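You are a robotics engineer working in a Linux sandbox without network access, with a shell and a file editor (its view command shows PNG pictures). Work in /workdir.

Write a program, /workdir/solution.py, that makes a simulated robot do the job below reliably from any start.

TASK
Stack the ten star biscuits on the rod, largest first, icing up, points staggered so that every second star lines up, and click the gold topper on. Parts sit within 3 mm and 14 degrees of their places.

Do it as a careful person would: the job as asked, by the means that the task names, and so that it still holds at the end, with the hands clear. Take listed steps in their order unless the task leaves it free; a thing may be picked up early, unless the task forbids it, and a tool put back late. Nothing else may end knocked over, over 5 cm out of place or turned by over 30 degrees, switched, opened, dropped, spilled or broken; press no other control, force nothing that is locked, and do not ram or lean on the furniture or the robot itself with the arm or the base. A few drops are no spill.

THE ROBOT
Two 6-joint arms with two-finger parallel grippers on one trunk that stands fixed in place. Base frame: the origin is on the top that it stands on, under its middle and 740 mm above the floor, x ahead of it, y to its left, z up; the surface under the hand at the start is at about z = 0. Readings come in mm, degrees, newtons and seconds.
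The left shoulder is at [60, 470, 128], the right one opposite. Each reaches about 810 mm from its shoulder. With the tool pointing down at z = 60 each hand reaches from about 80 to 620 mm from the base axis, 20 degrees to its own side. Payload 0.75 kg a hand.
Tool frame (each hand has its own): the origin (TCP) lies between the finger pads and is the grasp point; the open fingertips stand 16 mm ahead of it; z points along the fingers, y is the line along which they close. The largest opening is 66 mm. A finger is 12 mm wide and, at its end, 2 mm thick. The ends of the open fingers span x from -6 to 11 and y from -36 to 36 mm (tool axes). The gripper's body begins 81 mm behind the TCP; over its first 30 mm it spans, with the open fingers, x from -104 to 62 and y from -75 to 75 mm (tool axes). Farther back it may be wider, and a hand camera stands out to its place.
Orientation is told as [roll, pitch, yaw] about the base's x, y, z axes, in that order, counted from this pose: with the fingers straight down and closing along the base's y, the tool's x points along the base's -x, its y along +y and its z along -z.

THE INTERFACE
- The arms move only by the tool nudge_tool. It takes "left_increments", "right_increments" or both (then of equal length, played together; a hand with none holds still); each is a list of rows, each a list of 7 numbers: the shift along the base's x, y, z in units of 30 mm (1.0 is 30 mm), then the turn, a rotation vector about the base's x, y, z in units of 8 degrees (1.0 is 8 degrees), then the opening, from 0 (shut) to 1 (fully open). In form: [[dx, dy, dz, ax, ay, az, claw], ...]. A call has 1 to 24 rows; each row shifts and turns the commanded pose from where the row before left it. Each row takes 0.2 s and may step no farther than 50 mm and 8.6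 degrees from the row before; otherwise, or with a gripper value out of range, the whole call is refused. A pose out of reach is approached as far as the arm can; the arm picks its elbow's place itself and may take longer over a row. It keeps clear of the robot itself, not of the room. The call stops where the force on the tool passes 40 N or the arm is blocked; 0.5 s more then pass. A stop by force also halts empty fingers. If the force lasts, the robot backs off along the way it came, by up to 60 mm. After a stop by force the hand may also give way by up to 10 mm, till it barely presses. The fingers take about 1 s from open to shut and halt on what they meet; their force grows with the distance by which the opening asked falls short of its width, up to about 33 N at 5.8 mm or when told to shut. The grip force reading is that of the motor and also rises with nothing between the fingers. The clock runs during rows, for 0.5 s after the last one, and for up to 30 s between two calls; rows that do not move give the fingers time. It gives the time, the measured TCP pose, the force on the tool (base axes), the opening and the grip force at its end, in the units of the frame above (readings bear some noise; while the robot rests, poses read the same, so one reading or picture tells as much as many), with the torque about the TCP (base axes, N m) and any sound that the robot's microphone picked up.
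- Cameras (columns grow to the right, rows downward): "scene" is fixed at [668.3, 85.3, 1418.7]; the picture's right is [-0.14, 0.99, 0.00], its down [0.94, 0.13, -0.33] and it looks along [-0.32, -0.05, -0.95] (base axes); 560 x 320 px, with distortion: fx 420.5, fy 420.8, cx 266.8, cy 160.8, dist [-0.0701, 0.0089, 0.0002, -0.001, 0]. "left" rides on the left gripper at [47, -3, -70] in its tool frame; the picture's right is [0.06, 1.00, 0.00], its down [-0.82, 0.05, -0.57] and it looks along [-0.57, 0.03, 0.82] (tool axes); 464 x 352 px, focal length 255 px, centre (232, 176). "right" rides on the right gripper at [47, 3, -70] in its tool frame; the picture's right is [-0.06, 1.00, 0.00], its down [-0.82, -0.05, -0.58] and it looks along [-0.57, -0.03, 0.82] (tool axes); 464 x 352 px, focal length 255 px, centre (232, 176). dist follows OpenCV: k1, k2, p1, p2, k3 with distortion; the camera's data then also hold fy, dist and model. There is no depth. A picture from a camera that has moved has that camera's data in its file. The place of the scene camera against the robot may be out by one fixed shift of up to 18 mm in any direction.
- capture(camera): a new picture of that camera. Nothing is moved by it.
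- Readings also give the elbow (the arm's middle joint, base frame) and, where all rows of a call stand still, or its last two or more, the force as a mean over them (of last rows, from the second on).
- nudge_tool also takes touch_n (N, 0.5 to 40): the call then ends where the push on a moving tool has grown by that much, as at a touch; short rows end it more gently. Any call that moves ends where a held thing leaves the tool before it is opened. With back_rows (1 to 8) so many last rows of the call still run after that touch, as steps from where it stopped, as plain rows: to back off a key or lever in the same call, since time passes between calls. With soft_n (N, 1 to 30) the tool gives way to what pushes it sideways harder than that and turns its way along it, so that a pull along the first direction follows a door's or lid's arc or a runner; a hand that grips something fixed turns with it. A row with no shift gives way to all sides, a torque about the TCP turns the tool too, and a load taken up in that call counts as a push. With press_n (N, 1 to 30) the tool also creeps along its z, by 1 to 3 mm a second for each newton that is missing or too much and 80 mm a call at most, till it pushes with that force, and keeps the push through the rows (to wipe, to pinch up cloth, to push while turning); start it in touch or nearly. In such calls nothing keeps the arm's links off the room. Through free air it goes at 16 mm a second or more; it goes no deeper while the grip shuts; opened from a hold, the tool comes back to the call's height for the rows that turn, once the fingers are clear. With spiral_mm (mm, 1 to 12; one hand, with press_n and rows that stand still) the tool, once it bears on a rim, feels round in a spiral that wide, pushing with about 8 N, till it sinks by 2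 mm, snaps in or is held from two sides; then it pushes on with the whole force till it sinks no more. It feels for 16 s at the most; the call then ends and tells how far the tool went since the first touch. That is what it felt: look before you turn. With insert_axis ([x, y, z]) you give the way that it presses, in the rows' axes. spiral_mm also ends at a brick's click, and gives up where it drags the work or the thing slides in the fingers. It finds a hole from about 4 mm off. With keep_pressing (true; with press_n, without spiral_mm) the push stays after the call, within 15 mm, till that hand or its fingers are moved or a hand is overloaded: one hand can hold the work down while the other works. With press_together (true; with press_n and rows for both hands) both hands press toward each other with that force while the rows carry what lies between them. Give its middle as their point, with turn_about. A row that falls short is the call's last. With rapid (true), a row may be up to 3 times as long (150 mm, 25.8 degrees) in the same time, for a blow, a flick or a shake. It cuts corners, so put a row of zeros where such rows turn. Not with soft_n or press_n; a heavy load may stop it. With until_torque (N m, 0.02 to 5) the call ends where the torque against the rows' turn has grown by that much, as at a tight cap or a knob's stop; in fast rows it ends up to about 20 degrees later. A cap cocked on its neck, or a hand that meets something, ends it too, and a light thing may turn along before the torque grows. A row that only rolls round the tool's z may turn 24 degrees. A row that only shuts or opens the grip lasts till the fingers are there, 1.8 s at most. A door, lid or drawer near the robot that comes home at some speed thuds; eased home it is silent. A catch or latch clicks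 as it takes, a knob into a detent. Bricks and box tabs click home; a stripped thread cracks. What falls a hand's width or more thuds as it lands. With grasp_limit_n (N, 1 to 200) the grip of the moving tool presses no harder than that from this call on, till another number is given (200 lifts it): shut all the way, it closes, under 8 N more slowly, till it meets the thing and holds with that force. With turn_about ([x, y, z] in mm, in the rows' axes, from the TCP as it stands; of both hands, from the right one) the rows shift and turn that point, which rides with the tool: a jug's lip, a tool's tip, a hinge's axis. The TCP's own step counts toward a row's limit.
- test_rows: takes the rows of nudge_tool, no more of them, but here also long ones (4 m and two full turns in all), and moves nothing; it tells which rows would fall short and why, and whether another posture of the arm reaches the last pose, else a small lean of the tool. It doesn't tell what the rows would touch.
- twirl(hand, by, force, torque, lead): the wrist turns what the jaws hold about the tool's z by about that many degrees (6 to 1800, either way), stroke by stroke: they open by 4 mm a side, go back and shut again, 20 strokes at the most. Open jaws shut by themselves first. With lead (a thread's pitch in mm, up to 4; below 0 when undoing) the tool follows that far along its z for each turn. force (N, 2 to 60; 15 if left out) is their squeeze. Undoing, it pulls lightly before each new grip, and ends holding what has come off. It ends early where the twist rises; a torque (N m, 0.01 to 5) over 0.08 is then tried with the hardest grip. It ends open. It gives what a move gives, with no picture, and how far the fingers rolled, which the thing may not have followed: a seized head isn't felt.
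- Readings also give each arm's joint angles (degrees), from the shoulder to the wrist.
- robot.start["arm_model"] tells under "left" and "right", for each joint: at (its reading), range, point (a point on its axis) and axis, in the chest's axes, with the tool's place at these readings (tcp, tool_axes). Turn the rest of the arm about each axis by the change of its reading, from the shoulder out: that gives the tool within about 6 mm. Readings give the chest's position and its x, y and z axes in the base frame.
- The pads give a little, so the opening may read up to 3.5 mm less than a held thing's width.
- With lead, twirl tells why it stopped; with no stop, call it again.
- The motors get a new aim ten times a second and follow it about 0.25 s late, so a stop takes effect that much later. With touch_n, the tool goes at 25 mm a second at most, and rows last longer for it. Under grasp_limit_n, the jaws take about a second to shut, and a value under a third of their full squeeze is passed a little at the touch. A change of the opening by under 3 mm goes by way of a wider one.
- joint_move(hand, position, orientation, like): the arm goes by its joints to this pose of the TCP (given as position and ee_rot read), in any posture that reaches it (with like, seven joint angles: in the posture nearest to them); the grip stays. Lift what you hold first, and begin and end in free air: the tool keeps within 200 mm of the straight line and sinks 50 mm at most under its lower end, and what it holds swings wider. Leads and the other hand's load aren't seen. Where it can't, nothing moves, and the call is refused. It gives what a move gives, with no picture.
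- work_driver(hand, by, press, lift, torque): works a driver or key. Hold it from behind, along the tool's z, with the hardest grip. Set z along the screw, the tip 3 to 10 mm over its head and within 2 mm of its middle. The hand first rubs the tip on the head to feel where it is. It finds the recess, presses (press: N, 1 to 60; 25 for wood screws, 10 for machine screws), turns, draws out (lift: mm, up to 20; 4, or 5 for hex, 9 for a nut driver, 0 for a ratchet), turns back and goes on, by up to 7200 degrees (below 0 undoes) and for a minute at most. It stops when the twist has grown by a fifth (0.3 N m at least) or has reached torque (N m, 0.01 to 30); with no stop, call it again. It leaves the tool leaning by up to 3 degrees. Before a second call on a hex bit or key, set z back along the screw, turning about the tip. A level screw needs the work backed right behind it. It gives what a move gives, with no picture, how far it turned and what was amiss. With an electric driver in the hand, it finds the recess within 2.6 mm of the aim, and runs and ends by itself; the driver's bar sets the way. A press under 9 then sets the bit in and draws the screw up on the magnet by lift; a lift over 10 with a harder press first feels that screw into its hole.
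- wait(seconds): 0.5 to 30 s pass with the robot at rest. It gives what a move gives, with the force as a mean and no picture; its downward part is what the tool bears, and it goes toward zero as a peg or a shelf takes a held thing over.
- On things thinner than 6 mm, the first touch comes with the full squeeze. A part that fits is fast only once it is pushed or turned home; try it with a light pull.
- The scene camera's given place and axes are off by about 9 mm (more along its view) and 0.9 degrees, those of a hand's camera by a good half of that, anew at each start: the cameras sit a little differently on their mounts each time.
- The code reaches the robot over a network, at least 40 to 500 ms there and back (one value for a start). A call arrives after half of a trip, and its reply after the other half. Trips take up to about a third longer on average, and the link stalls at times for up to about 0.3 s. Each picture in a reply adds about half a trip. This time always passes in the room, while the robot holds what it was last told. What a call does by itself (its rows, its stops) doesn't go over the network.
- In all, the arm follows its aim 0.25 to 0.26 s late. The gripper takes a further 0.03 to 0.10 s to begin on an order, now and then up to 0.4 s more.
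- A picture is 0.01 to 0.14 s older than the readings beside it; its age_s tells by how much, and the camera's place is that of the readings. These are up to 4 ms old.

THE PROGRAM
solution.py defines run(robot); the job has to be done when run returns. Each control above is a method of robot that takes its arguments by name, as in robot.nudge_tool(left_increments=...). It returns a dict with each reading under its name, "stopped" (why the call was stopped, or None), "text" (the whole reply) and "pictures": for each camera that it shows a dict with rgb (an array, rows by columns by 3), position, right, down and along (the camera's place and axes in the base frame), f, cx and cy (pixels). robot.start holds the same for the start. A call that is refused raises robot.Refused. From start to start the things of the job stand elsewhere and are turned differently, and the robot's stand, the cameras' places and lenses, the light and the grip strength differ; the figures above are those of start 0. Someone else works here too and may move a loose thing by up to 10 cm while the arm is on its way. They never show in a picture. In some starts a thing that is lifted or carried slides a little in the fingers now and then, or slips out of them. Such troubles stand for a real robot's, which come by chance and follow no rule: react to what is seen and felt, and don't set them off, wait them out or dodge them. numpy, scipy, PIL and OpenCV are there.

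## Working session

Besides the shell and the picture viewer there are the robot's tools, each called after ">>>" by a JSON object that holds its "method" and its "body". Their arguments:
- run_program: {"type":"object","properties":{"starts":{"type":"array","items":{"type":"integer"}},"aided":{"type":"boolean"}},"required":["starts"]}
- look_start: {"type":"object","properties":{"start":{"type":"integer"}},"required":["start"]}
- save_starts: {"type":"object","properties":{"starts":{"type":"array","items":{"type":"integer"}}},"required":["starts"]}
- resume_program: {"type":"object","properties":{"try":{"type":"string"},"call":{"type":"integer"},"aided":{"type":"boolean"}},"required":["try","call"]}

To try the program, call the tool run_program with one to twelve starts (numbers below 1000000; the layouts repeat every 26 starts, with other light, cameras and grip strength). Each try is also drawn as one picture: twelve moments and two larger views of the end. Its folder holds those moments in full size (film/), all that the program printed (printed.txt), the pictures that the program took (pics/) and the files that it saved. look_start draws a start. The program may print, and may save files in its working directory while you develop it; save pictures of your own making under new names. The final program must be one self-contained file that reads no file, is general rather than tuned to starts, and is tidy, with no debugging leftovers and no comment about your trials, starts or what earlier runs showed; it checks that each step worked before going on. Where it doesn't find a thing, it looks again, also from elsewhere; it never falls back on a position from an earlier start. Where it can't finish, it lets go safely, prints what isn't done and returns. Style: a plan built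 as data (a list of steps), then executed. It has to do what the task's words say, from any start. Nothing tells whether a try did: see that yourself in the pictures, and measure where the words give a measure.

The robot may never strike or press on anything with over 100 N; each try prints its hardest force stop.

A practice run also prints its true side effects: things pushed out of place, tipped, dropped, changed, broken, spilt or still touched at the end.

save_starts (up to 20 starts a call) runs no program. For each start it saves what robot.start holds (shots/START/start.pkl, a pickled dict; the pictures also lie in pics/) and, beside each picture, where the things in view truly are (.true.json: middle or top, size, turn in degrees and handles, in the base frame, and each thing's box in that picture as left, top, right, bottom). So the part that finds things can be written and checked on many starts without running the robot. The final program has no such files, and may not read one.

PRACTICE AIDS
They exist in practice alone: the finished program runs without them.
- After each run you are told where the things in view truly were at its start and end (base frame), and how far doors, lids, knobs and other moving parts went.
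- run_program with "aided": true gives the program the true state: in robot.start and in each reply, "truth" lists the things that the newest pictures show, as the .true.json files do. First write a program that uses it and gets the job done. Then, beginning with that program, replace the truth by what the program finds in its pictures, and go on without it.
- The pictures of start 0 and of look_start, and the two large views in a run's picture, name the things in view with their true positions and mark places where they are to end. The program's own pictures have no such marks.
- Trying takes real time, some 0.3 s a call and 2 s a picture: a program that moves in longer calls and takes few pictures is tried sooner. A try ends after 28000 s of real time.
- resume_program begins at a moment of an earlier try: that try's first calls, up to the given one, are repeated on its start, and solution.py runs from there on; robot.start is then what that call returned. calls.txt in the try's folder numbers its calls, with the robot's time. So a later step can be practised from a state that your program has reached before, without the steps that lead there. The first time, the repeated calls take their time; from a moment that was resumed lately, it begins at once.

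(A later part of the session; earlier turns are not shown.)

```bash
cd /workdir && cat src/g_job.py
```

```text
# ---------------------------------------------------------------- the job

# Azimuth, radius and height of the tool from its shoulder, then its swivel, lean and side tilt.
SURVEY = [(-5, 200, 280, 20, -15, 0), (-5, 190, 290, -35, -15, -15), (25, 410, 300, 35, -15, 15),
          (35, 430, 240, -35, 20, 0), (40, 440, 300, -35, -10, -15), (45, 560, 220, 0, 25, 0),
          (40, 450, 230, 35, 20, 0), (80, 280, 230, 20, -25, -15), (85, 260, 250, -35, -20, 15),
          (85, 200, 310, -20, 20, 0), (80, 230, 290, -35, -20, -15), (35, 200, 310, 35, -20, 15)]
PARKED = (0, 260, 250, 0, 0, 0)
MIDDLE = np.array([250.0, 0.0, 0.0])    # of the table, as far as both arms reach it
SQUEEZE = 200.0
SHORT = 0.4       # a hole takes the rod best when it comes down this much short of it
CATCH = 1.15      # how far off that spot it still does
BINDING = 10.0    # the tilt at which a star binds on the rod
TRIES = 14


def around(frame, reach=4):
    """Guesses on a small grid round a pose."""
    return [shifted(frame, shift) for shift in grid((reach, reach, 0), 4)]


def strain(postures):
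    """How awkward postures are: a stretched or folded elbow, a straight or twisted wrist."""
    _, _, elbow, _, wrist, roll = np.transpose(postures)
    excesses = [(50 - elbow.min()) / 12, (elbow.max() - 138) / 3, (35 - wrist.min()) / 12, np.abs(roll).max() / 60]
    return (np.maximum(0, excesses) ** 2).sum()


def search_spot(misses):
    """The spot round the rod's measured place that is likeliest to take a hole after so many misses."""
    spots = grid((4.5, 4.5, 0), 0.25)
    odds = (1 + ((spots[:, 0] + 0.05) / 1.5) ** 2 + (spots[:, 1] / 1.1) ** 2) ** -3
    hits = np.exp(-(np.linalg.norm(spots[:, None, :2] - spots[:, :2], axis=2) / CATCH) ** 4)
    for _ in range(misses):
        odds *= 1 - 0.7 * hits[(hits @ odds).argmax()]
    return spots[(hits @ odds).argmax()]


def somersault(star, held):
    """The tool's poses, from a place on the table, that tip a held star ever farther over its front point."""
    pinch, body = carry(np.linalg.inv(held), PINCH), np.vstack(hand_pieces(OPENING)[2:])

    def hand(pitch, lean):
        turn = spin([0, pitch, 0])
        foot = min(star.corners @ turn.T, key=lambda corner: corner[2])
        press = np.interp(pitch, (60, 90), (0, 0.5 + 0.35 * star.k))
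        spot = (turn @ pinch - foot - [TIP_RADIUS[star.k], 0, press]) * [1, 0, 1]
        return pose(spot - hand_turn(0, lean) @ PINCH, hand_turn(0, lean))

    def flattest(pitch):
        return next(lean for lean in range(-66, 0, 2) if carry(hand(pitch, lean), body)[:, 2].min() > 7)

    first = lean_of(held) - flattest(115)
    return [hand(pitch, max(flattest(pitch), flattest(115))) for pitch in (*np.linspace(first, 118, 4), 133, 153)]


class Job:
    def __init__(self, robot):
        self.robot = robot
        self.arms = [Arm(robot, side) for side in ("left", "right")]
        self.arms[0].mate, self.arms[1].mate = reversed(self.arms)
        self.room = Room(self.arms)
        self.stars = [Star(k) for k in range(STARS)]
        self.topper = Topper()
        self.last_seen = {}        # where each part was before it went missing
        self.misses = Counter()    # how often each part has missed the rod's tip
        self.searches = Counter()  # how often each part has been sought since it was last lifted
        self.vain = []             # postures in which a grasp came to nothing
        self.witness = None        # the arm that watches the rod's tip from aside

    # -------- looking

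    def park(self, arm):
        posture = polar_posture(arm, *PARKED)
        if np.abs(arm.angles - posture).max() > 5:
            self.room.go(arm, posture)

    def make_way(self, arm):
        self.witness = None
        self.park(arm.mate)

    def sweep(self, arm):
        views = []
        for place in SURVEY:
            arm.travel(polar_posture(arm, *place))
            views.append(arm.look())
        self.park(arm)
        return views

    def survey(self):
        """Looks over the table, calibrates both arms on the stars and maps all things."""
        for arm in self.arms:
            self.park(arm)
        sweeps = [self.sweep(arm) for arm in self.arms]
        fingers = [find_fingers(arm, views) for arm, views in zip(self.arms, sweeps)]
        seen = [[star for view in views for star in flat_stars(view)] for views in sweeps]
        for arm, errors, sightings in zip(self.arms, fingers, seen):
            for reach in (55, 30):
                adjust([arm], [errors], group(sightings, reach))
        adjust(self.arms, fingers, group(sum(seen, []), 60))
        known = self.identify(sum(seen, []))
        adjust(self.arms, fingers, list(known.values()), [DISTANT_NOTCH[star.k] for star in known])
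        views = sum(sweeps, [])
        for star, sightings in known.items():
            self.room.loose[star] = max(sightings, key=lambda s: s.share - s.misfit).frame
        self.room.tip = find_rod(views)
        topper = find_topper(views)
        if topper is not None:
            self.room.loose[self.topper] = levelled(topper)
        if self.room.tip is None:
            self.find_stand()

    def star_of(self, size):
        """The star whose icing has notches of this radius, or None."""
        gaps = np.abs(DISTANT_NOTCH - size)
        return self.stars[gaps.argmin()] if gaps.min() < 0.9 else None

    def identify(self, sightings):
        """The sightings of each star, told by its size."""
        known = {}
        for members in sorted(group(sightings, 20), key=len, reverse=True):
            star, place = self.star_of(np.median([sighting.place[3] for sighting in members])), members[0].place
            if star and star not in known and in_reach(place) and all(
                    np.linalg.norm(place[:2] - other[0].place[:2]) > 30 for other in known.values()):
                known[star] = members
        return known

    def outlooks(self, point):
        """Pictures from all over the table, beginning with those that show a point best."""
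        def aside(option):
            arm, posture = option
            spot = carry(np.linalg.inv(arm.tool(posture) @ arm.mount()), point)
            return np.linalg.norm(spot - spot[2] * np.array([0, -0.2, 1])) + 0.5 * abs(spot[2])

        for change in ([0, 0, 0, 0, 0, 0], [8, 0, 0, -10, 0, 0]):
            options = [(arm, polar_posture(arm, *np.add(place, change)))
                       for arm in self.arms for place in SURVEY if not arm.part]
            for arm, posture in sorted([option for option in options if option[1] is not None], key=aside):
                self.make_way(arm)
                arm.claw = 1.0
                self.room.go(arm, posture)
                yield arm.look()

    def on_stack(self, view, star, left):
        """The pose of a star that was left on the rod at some frame, if a picture shows it at its seat, else None."""
        seat = flat_pose(*left[:2, 3], star.seat, yaw_of(left))
        guesses = [shifted(turned(seat, angle), shift) for shift in grid((6, 6, 0), 2) for angle in range(-12, 13, 6)]
        frame, share = locate(star, [view], guesses, [3, 3, 3, 2, 2, 8], 3)
        x, y, rise, _, _, turn = difference(frame, seat)
        return frame if share > 0.52 + np.hypot(x, y) / 70 and abs(rise) < 7 and abs(turn) < 22 else None

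    def move_stand(self, star, seen):
        """Carries the stack's place over to where one of its stars now shows."""
        after, before = (flat_pose(*frame[:2, 3], 0, yaw_of(frame)) for frame in (seen, self.room.stack[star]))
        self.room.stack = {part: after @ np.linalg.inv(before) @ frame for part, frame in self.room.stack.items()}
        self.room.tip = np.r_[seen[:2, 3], ROD_TOP]

    def find_stand(self):
        """Looks for the stand anew, by its bare rod or its top star."""
        top = max((star for star in self.stars if star in self.room.stack), key=lambda star: star.k, default=None)
        views = []
        for view in self.outlooks(MIDDLE if self.room.tip is None else self.room.tip * [1, 1, 0.5]):
            views.append(view)
            if top is None:
                tip = find_rod(views)
                if tip is not None:
                    self.room.tip = tip
                    return
                continue
            seen = find_level(top, view, top.seat)
            if seen is not None:
                self.move_stand(top, seen)
                return
        raise Trouble("the stand is nowhere to be seen")

    def find(self, star):
        """Looks for a star that has gone missing, and notes all others that show on the way."""
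        for arm in self.arms if star.tight else ():
            arm.part, arm.held = star, np.linalg.inv(star.grasp(star.lean))
            if self.holds(arm):
                return
            arm.part = None
        self.searches[star] += 1
        awkward, star.upturned, views = self.searches[star] % 3 == 0, False, []
        left = self.last_seen.get(star, pose(MIDDLE))
        for view in self.outlooks(left[:3, 3] * [1, 1, 0]):
            views.append(view)
            for sighting in flat_stars(view):
                seen = self.star_of(sighting.place[3])
                on_table = in_reach(sighting.place) and self.from_rod(sighting.frame) > BASE_RADIUS
                if seen and on_table and seen not in self.room.stack and not (seen is star and awkward):
                    self.room.loose[seen] = sighting.frame
            if star in self.room.loose:
                return
            frame = self.on_stack(view, star, left) if self.from_rod(left) < 15 else None
            if frame is not None:
                self.room.stack[star] = frame
                return
            self.room.hide(view)
            frame = find_stray(star, views[-12:]) if len(views) % 2 == 0 else None
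            if frame is not None and not self.at_rod(frame):
                if awkward or abs(frame[2, 2]) < 0.95:
                    self.shove(star, frame)
                    raise Trouble(f"{star.name} did not lie flat and free")
                x, y, _ = carry(frame, [0, 0, THICK / 2])
                self.room.loose[star], star.upturned = flat_pose(x, y, 0, yaw_of(frame)), frame[2, 2] < 0
                return
        raise Trouble(f"{star.name} is nowhere to be seen")

    def seek_topper(self):
        """Looks for the topper when it has gone missing, and takes it up if it has fallen over."""
        topper, views = self.topper, []
        for view in self.outlooks(self.last_seen.get(topper, pose(MIDDLE))[:3, 3] * [1, 1, 0]):
            views.append(view)
            frame = find_topper(views)
            if frame is not None:
                topper.upturned = tilt_of(frame) > 20
                (self.room.stack if self.at_rod(frame) else self.room.loose)[topper] = levelled(frame)
                if topper.upturned:
                    self.pick_fallen(frame)
                return
        raise Trouble("the topper is nowhere to be seen")

    # -------- planning

    def from_rod(self, frame):
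        return np.linalg.norm(frame[:2, 3] - self.room.tip[:2])

    def at_rod(self, frame):
        return self.from_rod(frame) < 10

    def ways(self, arm, part, frames, tools, opening=None):
        """Those of a part's frames, the best first and with their cost, at which the hand can take all poses."""
        pieces = hand_pieces(part.opening if opening is None else opening)
        found = []
        for frame in frames:
            postures = [arm.posture(frame @ tool) for tool in tools]
            if all(posture is not None for posture in postures):
                gap = self.room.clearance(arm, postures, pieces, [part, *(self.room.stack if self.at_rod(frame) else ())]).min()
                if gap > 0.5:
                    failures = sum(np.abs(postures[0] - vain).max() < 15 for vain in self.vain)
                    found.append((strain(postures) + (max(0, 12 - gap) / 4) ** 2 + 6 * failures, frame))
        return sorted(found, key=lambda way: way[0])

    def right_yaw(self, star):
        """A star's turn on the rod that staggers it against those below."""
        turns = [np.exp(5j * np.radians(yaw_of(self.room.stack[below]) + 36 * (star.k - below.k)))
                 for below in self.stars[:star.k]]
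        return np.angle(sum(turns), deg=True) / 5

    def ways_on(self, arm, part, grasp, later=None):
        """The ways in which an arm can bring a part down the rod, perhaps with another grasp later on."""
        free = part is self.topper or part.k == 0
        yaws = range(0, 360, 15) if free else self.right_yaw(part) + np.arange(0, 360, 72)
        seats = [flat_pose(*self.room.tip[:2], part.seat, yaw) for yaw in yaws]
        heights = np.linspace(0, ROD_TOP + 25 - part.seat, 4)
        tools = [raised(grasp if later is None else later, height) for height in heights[:2]]
        return self.ways(arm, part, seats, tools + [raised(grasp, height) for height in heights[2:]] + part.exits())

    def free(self, arm, goal):
        """Whether a hand that holds a part at the rod can take a pose."""
        posture = arm.posture(goal)
        return posture is not None and self.room.clearance(
            arm, [posture], hand_pieces(arm.part.opening), self.room.stack)[0] > 0

    def choose(self, part, place):
        """The cost, arm, frame of the part and lean with which the part is best taken to the rod."""
        frames = [turned(place, angle) for angle in range(0, 360, part.period)]
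        options = []
        for lean, arm in product(sorted(part.leans, key=lambda lean: abs(lean - part.lean)), self.arms):
            grasp, oddness = part.grasp(lean), ((lean - part.lean) / 8) ** 2
            if any(option[0] < oddness for option in options):
                break
            tools = [raised(tool, height) for tool in (grasp, part.gate(lean)) for height in (0, 45)]
            picks = self.ways(arm, part, frames, tools)
            if picks:
                puts = self.ways_on(arm, part, grasp)
                stretch = max(0, np.linalg.norm(place[:2, 3] - arm.chain.shoulder[:2]) - 400) / 50 * part.tight
                cost = picks[0][0] + (puts[0][0] if puts else 1000) + oddness + stretch ** 2
                options.append((cost, arm, picks[0][1], lean))
        return min(options, key=lambda option: option[0], default=(np.inf, None, None, None))

    # -------- picking

    def sight(self, arm, part, frame):
        """The pose of a part that lies level, from a new picture."""
        found, share = locate(part, [arm.look()], around(frame), [6, 6, 1.0, 0.4, 0.4, 10])
        if share < 0.45:
            self.lose(part, frame)
            raise Trouble(f"{part.name} is not where it was")
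        self.note(part, levelled(found))
        return levelled(found)

    def note(self, part, frame):
        (self.room.stack if part in self.room.stack else self.room.loose)[part] = frame

    def lose(self, part, frame):
        self.last_seen[part] = frame
        self.room.loose.pop(part, None)
< truncated lines 302-566 >
...e] * sights).reshape(-1, 3))
        risks = 8 * np.maximum(0, 16 - np.outer(depths, margins - 0.02)).ravel()
        body, options = hand_pieces(arm.width) + [carry(arm.held, arm.part.corners)], []
        for pitch, swivel in product((0, 10, 20, 30), (0, -15, 15, -30, 30)):
            turn = spin([0, 0, yaw + swivel]) @ spin([0, -pitch, 0]) @ spin([0, 0, -yaw]) @ home[:3, :3]
            places = self.room.tip - tips @ turn.T
            aside = side * (places + turn @ lens[:3, 3] - self.room.tip) @ direction(yaw + 90)
            costs = np.linalg.norm(places - home[:3, 3], axis=1) + 4 * pitch + 3 * abs(swivel) + risks
            fit = (aside > 42) & (places[:, 2] + (body[-1] @ turn[2]).min() > ROD_TOP + 21)
            options += [(cost, place, turn) for cost, place in zip(costs[fit], places[fit])]
        options.sort(key=lambda option: option[0])
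        for elbow, (_, place, turn) in product((30, 0), options):    # a stretched arm is the least true
            posture = arm.posture(pose(place, turn))
            if posture is not None and posture[2] > elbow and self.room.clearance(arm, [posture], body)[0] > 15:
                return posture
        raise Trouble(f"the {arm.side} camera gets no view of the rod")

    def look_past(self, arm):
        """A picture of what shows past the part in the hand."""
        view = arm.look()
        view.hide(arm.part.pieces, self.feel(arm, view))
        return view

    def locate_top(self, views, rise):
        """The last star's pose in some pictures, up to `rise` higher or lower than known, or None."""
        guesses = [shifted(self.room.stack[self.stars[-1]], shift) for shift in grid((12, 12, rise), 2)]
        frame, share = locate(self.stars[-1], views, guesses, [5, 5, rise + 0.01, 0.3, 0.3, 4])
        return frame if share > 0.5 else None

    def aim(self, arm, yaw):
        """Looks at the rod's tip from both sides."""
        views = []
        for side in (-1, 1):
            self.room.go(arm, self.viewpoint(arm, yaw, side))
            views.append(self.look_past(arm))
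        if arm.part is self.topper:
            top = self.locate_top(views, 4)
            if top is not None:
                self.room.stack[self.stars[-1]], self.room.tip = top, fit_stub(views, top)
                return
        else:
            tip, shares = fit_rod(views, self.room.tip, min(70, ROD_TOP - arm.part.seat - 4))
            if shares.min() > 0.4 and shares.mean() > 0.6:
                self.room.tip = tip
                return
        self.find_stand()
        raise Trouble("the rod is not where it was")

    def line_up(self, arm):
        """From just over the rod, corrects how far to one side it stands."""
        view = self.look_past(arm)
        tip, (share,) = fit_rod([view], self.room.tip, min(110, ROD_TOP - arm.part.seat - 4))
        aside = direction(bearing(tip - view.camera[:3, 3]) + 90)
        shift = (tip - self.room.tip) @ aside
        if share > 0.45 and abs(shift) < 2.5:
            self.room.tip = self.room.tip + 0.8 * shift * aside

    def probe(self, arm, goal):
        """Lowers the part onto the rod's tip by small steps; False as soon as it tips up or stops."""
        hole, before, arm.sounds = arm.held[:3, 3], arm.held, ""
        for depth, within in ((-5.5, 0.7), (-1.0, 0.45)):
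            arm.plunge(goal, hole, depth)
            arm.centre(goal, hole, within)
        for depth in (2.5, 4.5, 6.5, 8.5, 10.5):
            arm.plunge(goal, hole, depth)
            reached = self.room.tip[2] - self.feel(arm)[2, 3]
            slip = difference(arm.held, before)
            if reached > 5:
                return True
            if np.linalg.norm(slip[3:]) > arm.part.play or np.linalg.norm(slip[:2]) > 2 or reached < depth - 3.5:
                break
            if reached < 2:
                arm.centre(goal, hole, 0.7, 3)
        return self.room.tip[2] - self.feel(arm)[2, 3] > 5

    def lookout(self, arm, yaw):
        """A posture in which the other hand's camera sees the held part on the rod's tip from aside, or None."""
        other, options = arm.mate, []
        holders = [arm.posture(self.on_rod(arm, yaw, ROD_TOP + 10) @ pose([0, 0, -back])) for back in (10, 45)]
        holders, lens, pieces = [posture for posture in holders if posture is not None], other.mount(), hand_pieces(OPENING)
        for heading, lean, distance in product(range(0, 360, 10), (25, 35), range(200, 330, 20)):
            turn, askew = hand_turn(heading, lean), abs(wrap(heading - yaw - 90, 180))
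            camera = self.room.tip - distance * turn @ lens[:3, :3] @ [0, -0.27, 0.96]
            if askew < 50 and holders:
                options.append((askew + distance / 2 - lean, pose(camera - turn @ lens[:3, 3], turn)))
        for _, goal in sorted(options, key=lambda option: option[0]):
            posture = other.posture(goal)
            if posture is not None and all(self.room.clearance(other, [posture], pieces, mate=holder)[0] > gap
                                           for holder, gap in zip(holders, (25, 10))):
                return posture
        return None

    def post_witness(self, arm, yaw):
        """Has the other hand's camera watch from aside if it can, and ties what it sees to the last star."""
        other, posture = arm.mate, self.lookout(arm, yaw)
        arm.glide(self.on_rod(arm, yaw, ROD_TOP + 25))
        if posture is not None:
            other.claw = 1.0
            self.room.go(other, posture)
            view = other.look()
            view.hide(arm.part.pieces, arm.tool() @ arm.held)
            top = self.locate_top([view], 0)
            if top is not None:
                other.calibration[9:12] += (self.room.stack[self.stars[-1]] - top)[:3, 3]
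                self.witness = other

    def thread(self, arm, yaw):
        """Feels the part's hole onto the rod's tip, always at the likeliest spot not yet tried."""
        for _ in range(6):
            offset = spin([0, 0, yaw]) @ search_spot(self.misses[arm.part])

            def goal():
                return shifted(self.on_rod(arm, yaw, self.room.tip[2]), offset)

            if not self.free(arm, raised(goal(), 15)):
                break
            arm.poise(goal(), arm.held[:3, 3], 15)
            if arm.part is self.topper:
                self.feel(arm)
            else:
                self.line_up(arm)
            if self.probe(arm, goal()):
                return
            self.misses[arm.part] += 1
            arm.glide(raised(arm.tool(), 12))
        raise Trouble(f"{arm.part.name} does not go onto the rod")

    def straighten(self, arm, yaw, extra):
        """Turns a threaded star back in the fingers: the hand leans while the rod holds the star."""
        pitch = arm.part.lean - 2 - lean_of(arm.held)
        goal = self.on_rod(arm, yaw, (arm.tool() @ arm.held)[2, 3]) @ about(PINCH, [0, -pitch - BINDING - extra, 0])
        if pitch < 0 or not self.free(arm, goal):
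            raise Trouble(f"{arm.part.name} has shifted in the fingers")
        arm.glide(goal)

    def lower(self, arm, yaw):
        """Guides a threaded star down the rod, step by step, until it rests on the stack.

        The hand keeps a little ahead: the hole's near side slides on the rod, its far side would tip and lock.
        """
        star, lead, extra = arm.part, 1.3, 0.0
        frame, seat = arm.tool() @ arm.held, star.seat + self.room.tip[2] - ROD_TOP
        for _ in range(24):
            way = frame[2, 3] - seat - 4 - star.k / 3
            if way < 5:
                break
            drop = 0 if tilt_of(frame) > 6 else way / np.ceil(way / (24 if star.tight else 36))
            before = arm.held
            goal = shifted(self.on_rod(arm, yaw, frame[2, 3] - drop), lead * direction(yaw))
            if drop == 0 or self.free(arm, raised(goal, -4)):
                arm.glide(goal, 5)
            else:
                self.straighten(arm, yaw, extra)
                extra += 2.5
            frame = self.feel(arm)
            if lean_of(arm.held) < lean_of(before) - 1:
                lead = min(lead + 0.9, 4)
        if way > 5 or arm.plunge(self.on_rod(arm, yaw, seat), arm.held[:3, 3], 0.0) < -5:
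            raise Trouble(f"{star.name} sticks on the rod")

    def press(self, arm, yaw):
        """Keeps the threaded topper upright and pushes it down, step by step, until it goes no farther."""
        for push in (2, 4.5, 7, 9, 11, 11, 11):
            frame = self.feel(arm)
            if push > 7 and self.home(arm, frame):
                return
            if tilt_of(frame) > 2.5:
                arm.glide(levelled(frame) @ np.linalg.inv(arm.held))
            arm.plunge(self.on_rod(arm, yaw, self.room.tip[2]), arm.held[:3, 3], SOCKET + push * arm.give())
        raise Trouble("the topper does not click")

    def holder(self, part):
        """The arm that holds a part, which is picked up if need be."""
        return next((arm for arm in self.arms if arm.part is part), None) or self.pick(part)

    def fetch(self, part):
        """Brings a part onto the rod's tip; returns the arm that holds it and the part's turn."""
        arm = self.holder(part)
        if part.upturned:
            self.turn_over(arm)
            raise Trouble(f"{part.name} lay upside down")
        grasp = np.linalg.inv(arm.held)
        ways = self.ways_on(arm, part, grasp) or part.tight and self.ways_on(arm, part, grasp, part.grasp(part.lean))
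        if not ways:
            self.set_down(arm)
            raise Trouble(f"{part.name} has to be gripped anew")
        yaws = [yaw_of(frame) for cost, frame in ways if cost < ways[0][0] + 6]
        yaw = next((yaw for yaw in yaws if part is not self.topper or self.lookout(arm, yaw) is not None), yaws[0])
        self.make_way(arm)
        self.aim(arm, yaw)
        if part is self.topper:
            self.post_witness(arm, yaw)
        self.thread(arm, yaw)
        return arm, yaw

    def missing(self, part):
        return part not in {*self.room.loose, *self.room.stack, *(arm.part for arm in self.arms)}

    def sits(self, star, within=7):
        return star in self.room.stack and (
            star.k == 0 or abs(wrap(yaw_of(self.room.stack[star]) - self.right_yaw(star), 72)) < within)

    def inspect(self, view, star):
        """Notes how a star that was just let go lies on the stack, and the one under it if enough of it shows."""
        frame = self.on_stack(view, star, self.room.stack[star])
        if frame is None:
            self.lose(star, self.room.stack[star])
            raise Trouble(f"{star.name} does not show on the stack")
        if self.from_rod(frame) > 6:
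            self.move_stand(star, frame)
        self.room.stack[star] = frame
        if star.k > 0:
            view.hide(star.pieces, frame, 1)
            under = find_turn(self.stars[star.k - 1], view, raised(levelled(frame), -THICK))
            if under is not None:
                self.room.stack[self.stars[star.k - 1]] = under

    def stack(self, k):
        """Puts a star on the rod; takes it off again first if one under it has been turned out of line."""
        star = self.stars[k]
        if self.missing(star):
            self.find(star)
        if not all(self.sits(below, 11) for below in self.stars[:k]):
            if star not in self.room.loose:
                self.set_down(self.holder(star))
            self.stack(k - 1)
        if not self.sits(star):
            arm, yaw = self.fetch(star)
            self.lower(arm, yaw)
            self.let_go(arm, self.room.stack)
            self.inspect(arm.look(), star)
        if not self.sits(star) or not all(self.sits(below, 11) for below in self.stars[:k]):
            raise Trouble(f"{star.name} is not staggered")

    def crown(self):
        """Presses the topper onto the rod until it clicks, and checks that it stays there."""
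        if self.missing(self.topper):
            self.seek_topper()
        if self.topper.upturned:
            self.set_down(self.holder(self.topper))
            self.topper.upturned = False
        arm, yaw = self.fetch(self.topper)
        self.press(arm, yaw)
        self.let_go(arm, self.room.stack)
        guess = flat_pose(*self.room.tip - [0, 0, SOCKET], yaw)
        spread = [2, 0.02, 3, 0.2, 8, 3] if self.witness else [0.02, 2, 3, 8, 0.2, 3]    # only what the camera can tell
        frame, share = locate(self.topper, [(self.witness or arm).look()], [guess], spread)
        if share < 0.4 or not self.home(arm, frame):
            raise Trouble("the topper has come loose")

    def home(self, arm, frame):
        """Whether the topper is down on the rod; a click that was heard bears that out, a pop since then belies it."""
        click, pop = max(arm.sounds.rfind("snap"), arm.sounds.rfind("click")), arm.sounds.rfind("pop")
        return click >= pop and self.room.tip[2] - frame[2, 3] > SOCKET - (2.5 if click > pop else 1.0)

    def withdraw(self):
        """Puts down what a hand still holds and takes both hands clear."""
        for arm in sorted(self.arms, key=lambda arm: arm is not self.witness):
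            if arm.part:
                self.set_down(arm)
            self.park(arm)

    # -------- getting over troubles

    def holds(self, arm):
        """Whether the part is still between the fingers."""
        arm.grip(0)
        if arm.width < arm.part.span * 0.7 - 4:
            return False
        try:
            self.feel(arm)
        except Trouble:
            return False
        return True

    def recover(self):
        """Takes stock of the hands and brings them into free air."""
        for arm in self.arms:
            if arm.part and self.holds(arm):
                self.lift(arm)
                continue
            if arm.part:
                self.lose(arm.part, arm.tool() @ arm.held)
                arm.grip(arm.part.opening)
                arm.part = None
            if arm.tool()[2, 3] < ROD_TOP + 45:
                self.back_off(arm)

    def attempt(self, step, *arguments):
        """Does a step of the plan, anew after each trouble; returns the last trouble, or None when it is done."""
        trouble = None
        for _ in range(TRIES):
            try:
                if trouble or step == "withdraw":
                    self.recover()
                return getattr(self, step)(*arguments)
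            except Exception as error:
                trouble = error
        return trouble


PLAN = [("finding the parts", "survey"),
        *[(f"stacking star {k + 1}", "stack", k) for k in range(STARS)],
        ("clicking the topper on", "crown"),
        ("taking the hands clear", "withdraw")]


def run(robot):
    job = Job(robot)
    for index, (_, *step) in enumerate(PLAN):
        trouble = job.attempt(*step)
        if trouble:
            job.attempt("withdraw")
            print(f"Stopped: {trouble}. Not done: {', '.join(name for name, *_ in PLAN[index:])}.")
            return
```

```bash
cd /workdir && sed -n 298,570p src/g_job.py
```

```text
    def lose(self, part, frame):
        self.last_seen[part] = frame
        self.room.loose.pop(part, None)
        self.room.stack.pop(part, None)

    def feel(self, arm, view=None):
        """Measures how the hand holds its part; returns the part's pose."""
        view, frame, share = view or (self.witness or arm).look(), None, 0.25
        if view.arm is not arm:
            view.hide([finger[:8] for finger in hand_pieces(arm.width)[:2]], arm.tool(), 1)
        for guesses, spread, tries, enough in arm.part.slips(arm.held, view.arm is not arm):
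            other, better = locate(arm.part, [view], [arm.tool() @ guess for guess in guesses], spread, tries)
            if better > share + 0.1:
                frame, share = other, better
            if share > enough:
                break
        if frame is None:
            raise Trouble(f"{arm.part.name} is not in the hand as it was")
        arm.held = np.linalg.inv(arm.tool()) @ frame
        return frame

    def watch(self, arm, star, frame):
        """A star's pose while the fingers are at it, and the height of their front corners in it."""
        view = arm.look()
        frame, share = locate(star, [view], around(frame, 8), [3, 3, 3, 5, 5, 5])
        if share < 0.4:
            raise Trouble(f"{star.name} is not between the fingers")
        self.note(star, levelled(frame))
        return levelled(frame), carry(np.linalg.inv(frame) @ view.tool, TIP_FRONT)[2]

    def enter(self, arm, star, frame, lean):
        """Brings the fingertips down into two notches of a star, anew where they land on it."""
        gate, drift = star.gate(lean), np.zeros(3)
        for _ in range(10):
            arm.poise(frame @ gate, TIP_BACK, 13)
            frame = self.sight(arm, star, frame)
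            arm.plunge(frame @ gate, TIP_BACK, -4.5)
            if star.k < 2:
                frame = self.sight(arm, star, frame)
            arm.centre(shifted(frame @ gate, -drift), TIP_BACK, max(0.5, (star.opening - star.span) / 7))
            if any(arm.plunge(frame @ gate, TIP_BACK, 3.0) > 1.5 for _ in range(2)):
                return frame
            drift += arm.miss(frame @ gate, TIP_BACK)[:3] * [-0.4, -0.4, 0]
        raise Trouble(f"the fingers keep landing on {star.name}")

    def wedge(self, arm, star, frame, lean):
        """Draws the fingertips back over a tight star until their front corners drop into its notches too."""
        try:
            arm.glide(frame @ star.fingers_at(9, 8, lean), 1.5)
            for extra in range(7):
                frame, height = self.watch(arm, star, frame)
                if height < THICK - 1.3:
                    return frame
                press = max(2.5 + 0.8 * extra, (7 + 3.5 * extra) * arm.give())
                for behind in (9, 13 + extra):
                    arm.glide(frame @ star.fingers_at(behind, 7.5 - press, lean), 1.5)
            raise Trouble(f"the fingers do not go into the notches of {star.name}")
        except Trouble:
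            self.unwedge(arm, star, frame)
            raise

    def pick(self, part):
        """Takes a part from the table, or off the rod, and returns the arm that holds it."""
        place = {**self.room.loose, **self.room.stack}[part]
        _, arm, frame, lean = self.choose(part, place)
        if arm is None:
            self.lose(part, place)
            raise Trouble(f"no arm reaches {part.name}")
        self.make_way(arm)
        self.vain.append(arm.posture(frame @ part.grasp(lean)))
        arm.claw = 1.0
        self.room.go(arm, arm.posture(raised(frame @ part.gate(lean), 45)))
        frame = self.sight(arm, part, frame)
        arm.claw = part.opening / OPENING
        if part is self.topper:
            arm.glide(frame @ part.gate(lean))
            frame = self.sight(arm, part, frame)
        else:
            frame = self.enter(arm, part, frame, lean)
        if part.tight:
            frame = self.wedge(arm, part, frame, lean)
        else:
            arm.glide(raised(frame @ part.grasp(lean), 1.5), 2.5)
            arm.plunge(frame @ part.grasp(lean), TIP_BACK, 0)
        arm.grip(0, grasp_limit_n=SQUEEZE)
        arm.part, arm.held = part, np.linalg.inv(arm.tool()) @ frame
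        self.lose(part, frame)
        self.lift(arm)
        self.vain, self.searches[part] = [], 0
        return arm

    def lift(self, arm):
        """Raises a held part straight up until it is clear of the table, or of the rod if it is on it."""
        frame = arm.tool() @ arm.held
        height = ROD_TOP + 22 if self.at_rod(frame) else 45
        for _ in range(4):
            if frame[2, 3] > height - 7:
                return
            arm.glide(raised(arm.tool(), height - frame[2, 3]), 6)
            frame = self.feel(arm)
        raise Trouble(f"{arm.part.name} does not come up")

    # -------- letting go

    def unwedge(self, arm, star, frame):
        """Leans the open hand back until its fingers come out of a tight star; returns whether they did."""
        for lean, roll in ((48, 0), (53, 0), (57, 0), (53, 9), (53, -9), (58, 13), (58, -13)):
            rolled = frame @ about([0, -np.sign(roll) * OPENING / 2, 6], [roll, 0, 0])
            arm.glide(rolled @ star.fingers_at(6.0, 5.8, lean), 1.5)
            arm.glide(rolled @ star.fingers_at(2.5, 9, lean), 1.5)
            arm.glide(rolled @ star.fingers_at(3.0, 19, lean), 3)
            guesses = [shifted(frame, shift + [0, 0, 5]) for shift in grid((4, 4, 10), 2)]
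            found, share = locate(star, [arm.look()], guesses, [3, 3, 3, 3, 3, 5])
            if share > 0.5 and found[2, 3] < frame[2, 3] + 4:
                return True
        return False

    def back_off(self, arm):
        arm.glide(raised(arm.tool(), 16), 4)
        arm.glide(arm.tool() @ pose([0, 0, -45]))

    def let_go(self, arm, places):
        """Opens the fingers, notes where the part is left and draws the hand clear."""
        part, frame = arm.part, levelled(arm.tool() @ arm.held)
        arm.grip(part.opening)
        if part.tight and not self.unwedge(arm, part, frame):
            raise Trouble(f"{part.name} sticks in the open fingers")
        arm.part, places[part] = None, frame
        self.back_off(arm)

    def resting_place(self, arm, tools, margin):
        """A free frame on the table, near by, at which the hand can take some poses and its part be taken up well."""
        part, options = arm.part, []
        spots = grid((200, 360, 0), 40) + [300, 0, 0]
        spots = spots[self.room.space(spots) > np.linalg.norm(part.corners[:, :2], axis=1).max() + margin]
        for spot in sorted(spots, key=lambda spot: np.linalg.norm(spot - arm.tool()[:3, 3])):
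            frames = [flat_pose(*spot, yaw) for yaw in range(0, 360, 30)]
            for cost, frame in self.ways(arm, part, frames, tools)[:1]:
                options.append((cost + self.choose(part, frame)[0], frame))
            if any(cost < 5 + len(options) for cost, _ in options) or len(options) > 30:
                break
        if not options:
            raise Trouble(f"there is no place to put {part.name} down")
        return min(options, key=lambda option: option[0])[1]

    def set_down(self, arm):
        """Puts the held part on a free place of the table."""
        self.make_way(arm)
        grasp = np.linalg.inv(arm.held)
        frame = self.resting_place(arm, [grasp, raised(grasp, 45)] + arm.part.exits(), 15)
        self.room.go(arm, arm.posture(raised(frame @ grasp, 45)))
        self.feel(arm)
        goal = frame @ np.linalg.inv(arm.held)
        arm.poise(goal, arm.held[:3, 3], 8)
        arm.plunge(goal, arm.held[:3, 3], 1.0)
        self.let_go(arm, self.room.loose)

    # -------- righting a fallen part

    def strokes(self, part, frame):
        """Ways to push a part to free table, the best first, as the fingertips' first and last place."""
        middle, options = carry(frame, part.corners.mean(0)), []
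        corners = carry(frame, part.corners) - middle
        radius, rise = np.linalg.norm(corners, axis=1).max(), corners[:, 2].max() - THICK / 2
        for heading, length, lower in product(range(0, 360, 15), radius + np.arange(0, 80, 25), (4, -1, -6)):
            way = direction(heading)
            path = middle + np.outer(np.linspace(0.2, 1, 5), length * way)
            crowding = np.maximum(0, radius + 10 - self.room.space(path, [part]))
            cost = crowding.mean() + 2 * crowding[-1] + length / 10 + np.linalg.norm(path[-1] - MIDDLE) / 15 - lower
            if part in self.stars and abs(frame[2, 2]) < 0.6:    # it falls with that side up from which it is pushed
                cost += 50 * np.linalg.norm(way + frame[:3, 2])
            level = np.r_[middle[:2], max(4, middle[2] + 0.4 * rise - lower)]
            options.append((cost, level + ((corners @ way).min() - 13 - rise / 4) * way, level + (length - 0.4 * radius) * way))
        return [stroke for _, *stroke in sorted(options, key=lambda option: option[0])]

    def shove(self, part, frame):
        """Pushes a part over, or off what it lies on, with the shut fingers."""
        self.room.loose[part] = frame
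        try:
            for start, end in self.strokes(part, frame)[:150]:
                options = []
                for arm, heading, lean in product(self.arms, range(0, 360, 45), (0, 25)):
                    tool = pose(turn=hand_turn(heading, lean)) @ pose(-(TIP_FRONT + TIP_BACK) / 2)
                    tools = [shifted(tool, spot) for spot in (start + [0, 0, 60], *np.linspace(start, end, 4))]
                    options += [(cost, arm, tools) for cost, _ in self.ways(arm, part, [np.eye(4)], tools, 0)]
                if options:
                    _, arm, tools = min(options, key=lambda option: option[0])
                    self.make_way(arm)
                    arm.grip(0)
                    self.room.go(arm, arm.posture(tools[0]))
                    for tool in (tools[1], tools[-1]):
                        arm.glide(tool, 5)
                    frame = pose(end)
                    self.back_off(arm)
                    return
        finally:
            self.lose(part, frame)

    def pick_fallen(self, frame):
        """Takes the fallen topper by its plate, from near enough its top for the hand to stand it up."""
        topper, options = self.topper, []
        body = np.vstack(hand_pieces(topper.opening)[2:])
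        self.lose(topper, frame)
        for arm, heading, lean in product(self.arms, range(0, 360, 90), range(-54, 67, 6)):
            grasp = pose([0, 0, 33], hand_turn(heading, lean)) @ pose(-PINCH)
            tool = frame @ grasp
            if abs(tool[2, 1]) < 0.35 and carry(tool, body)[:, 2].min() > 7:
                ways = self.ways(arm, topper, [np.eye(4)], [tool, raised(tool, 45)])
                options += [(cost + ((lean - 6) / 25) ** 2, arm, grasp) for cost, _ in ways]
        if not options or len(self.vain) > 2:
            self.vain = []
            self.shove(topper, frame)
            raise Trouble("the topper did not lie free")
        _, arm, grasp = min(options, key=lambda option: option[0])
        self.make_way(arm)
        self.vain.append(arm.posture(frame @ grasp))
        arm.claw = topper.opening / OPENING
        self.room.go(arm, arm.posture(raised(frame @ grasp, 45)))
        for height in (18, 1.5):
            frame, share = locate(topper, [arm.look()], around(frame), [4, 4, 4, 4, 4, 4], 2)
            if share < 0.45:
                raise Trouble("the topper is not where it was")
            arm.glide(raised(frame @ grasp, height), 3)
        arm.centre(frame @ grasp, PINCH, 1.5)
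        arm.plunge(frame @ grasp, PINCH, -1)
        arm.grip(0, grasp_limit_n=SQUEEZE)
        arm.part, arm.held = topper, np.linalg.inv(arm.tool()) @ frame
        self.lift(arm)
        self.vain = []

    def turn_over(self, arm):
        """Stands the held star on its front point and tips it over that, pinched lightly and at last loosely."""
        star, tools = arm.part, somersault(arm.part, arm.held)
        start, end = raised(tools[0], 40), raised(tools[-1] @ pose([0, 0, -40]), -10)
        self.make_way(arm)
        frame = self.resting_place(arm, [start, *tools, end], 25)
        self.room.go(arm, arm.posture(frame @ start))
        arm.glide(raised(frame @ tools[0], 8))
        arm.grip(0, grasp_limit_n=6)
        arm.part = None
        self.lose(star, frame)
        with suppress(Trouble):    # the star may fall over early
            for tool in tools[:-2]:
                arm.glide(frame @ tool, 2)
            arm.grip(arm.width + 4.5)
            for tool in tools[-2:]:
                arm.glide(frame @ tool, 2)
        arm.grip(star.opening, grasp_limit_n=SQUEEZE)
        arm.glide(frame @ end, 4)
        arm.glide(raised(arm.tool(), 60))

    # -------- stacking

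    def on_rod(self, arm, yaw, height):
        """The tool's pose that holds its part level on the rod's axis."""
        return flat_pose(*self.room.tip[:2], height, yaw) @ pose([-SHORT, 0, 0]) @ np.linalg.inv(arm.held)

    def viewpoint(self, arm, yaw, side):
        """A posture to one side of the rod from which its tip shows past the part in the hand."""
        lens, home = arm.mount(), self.on_rod(arm, yaw, ROD_TOP)
        sights = grid((0.81, 0.31, 0), 0.04) + [0, -0.33, 1]
        margins = np.minimum(0.9 - np.abs(sights[:, 0]), 0.68 + sights[:, 1])
        fingers = [finger[:8] for finger in hand_pieces(arm.width)[:2]]
        for piece in fingers + [carry(arm.held, piece) for piece in arm.part.pieces]:
            corners = carry(np.linalg.inv(lens), piece)
            margins = np.minimum(margins, outside(sights[:, :2], corners[:, :2] / corners[:, 2:]))
        sights, margins, depths = sights[margins > 0.06], margins[margins > 0.06], np.arange(100, 240, 15)
        tips = carry(lens, (depths[:, None, None] * sights).reshape(-1, 3))
        risks = 8 * np.maximum(0, 16 - np.outer(depths, margins - 0.02)).ravel()
        body, options = hand_pieces(arm.width) + [carry(arm.held, arm.part.corners)], []
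        for pitch, swivel in product((0, 10, 20, 30), (0, -15, 15, -30, 30)):
            turn = spin([0, 0, yaw + swivel]) @ spin([0, -pitch, 0]) @ spin([0, 0, -yaw]) @ home[:3, :3]
```

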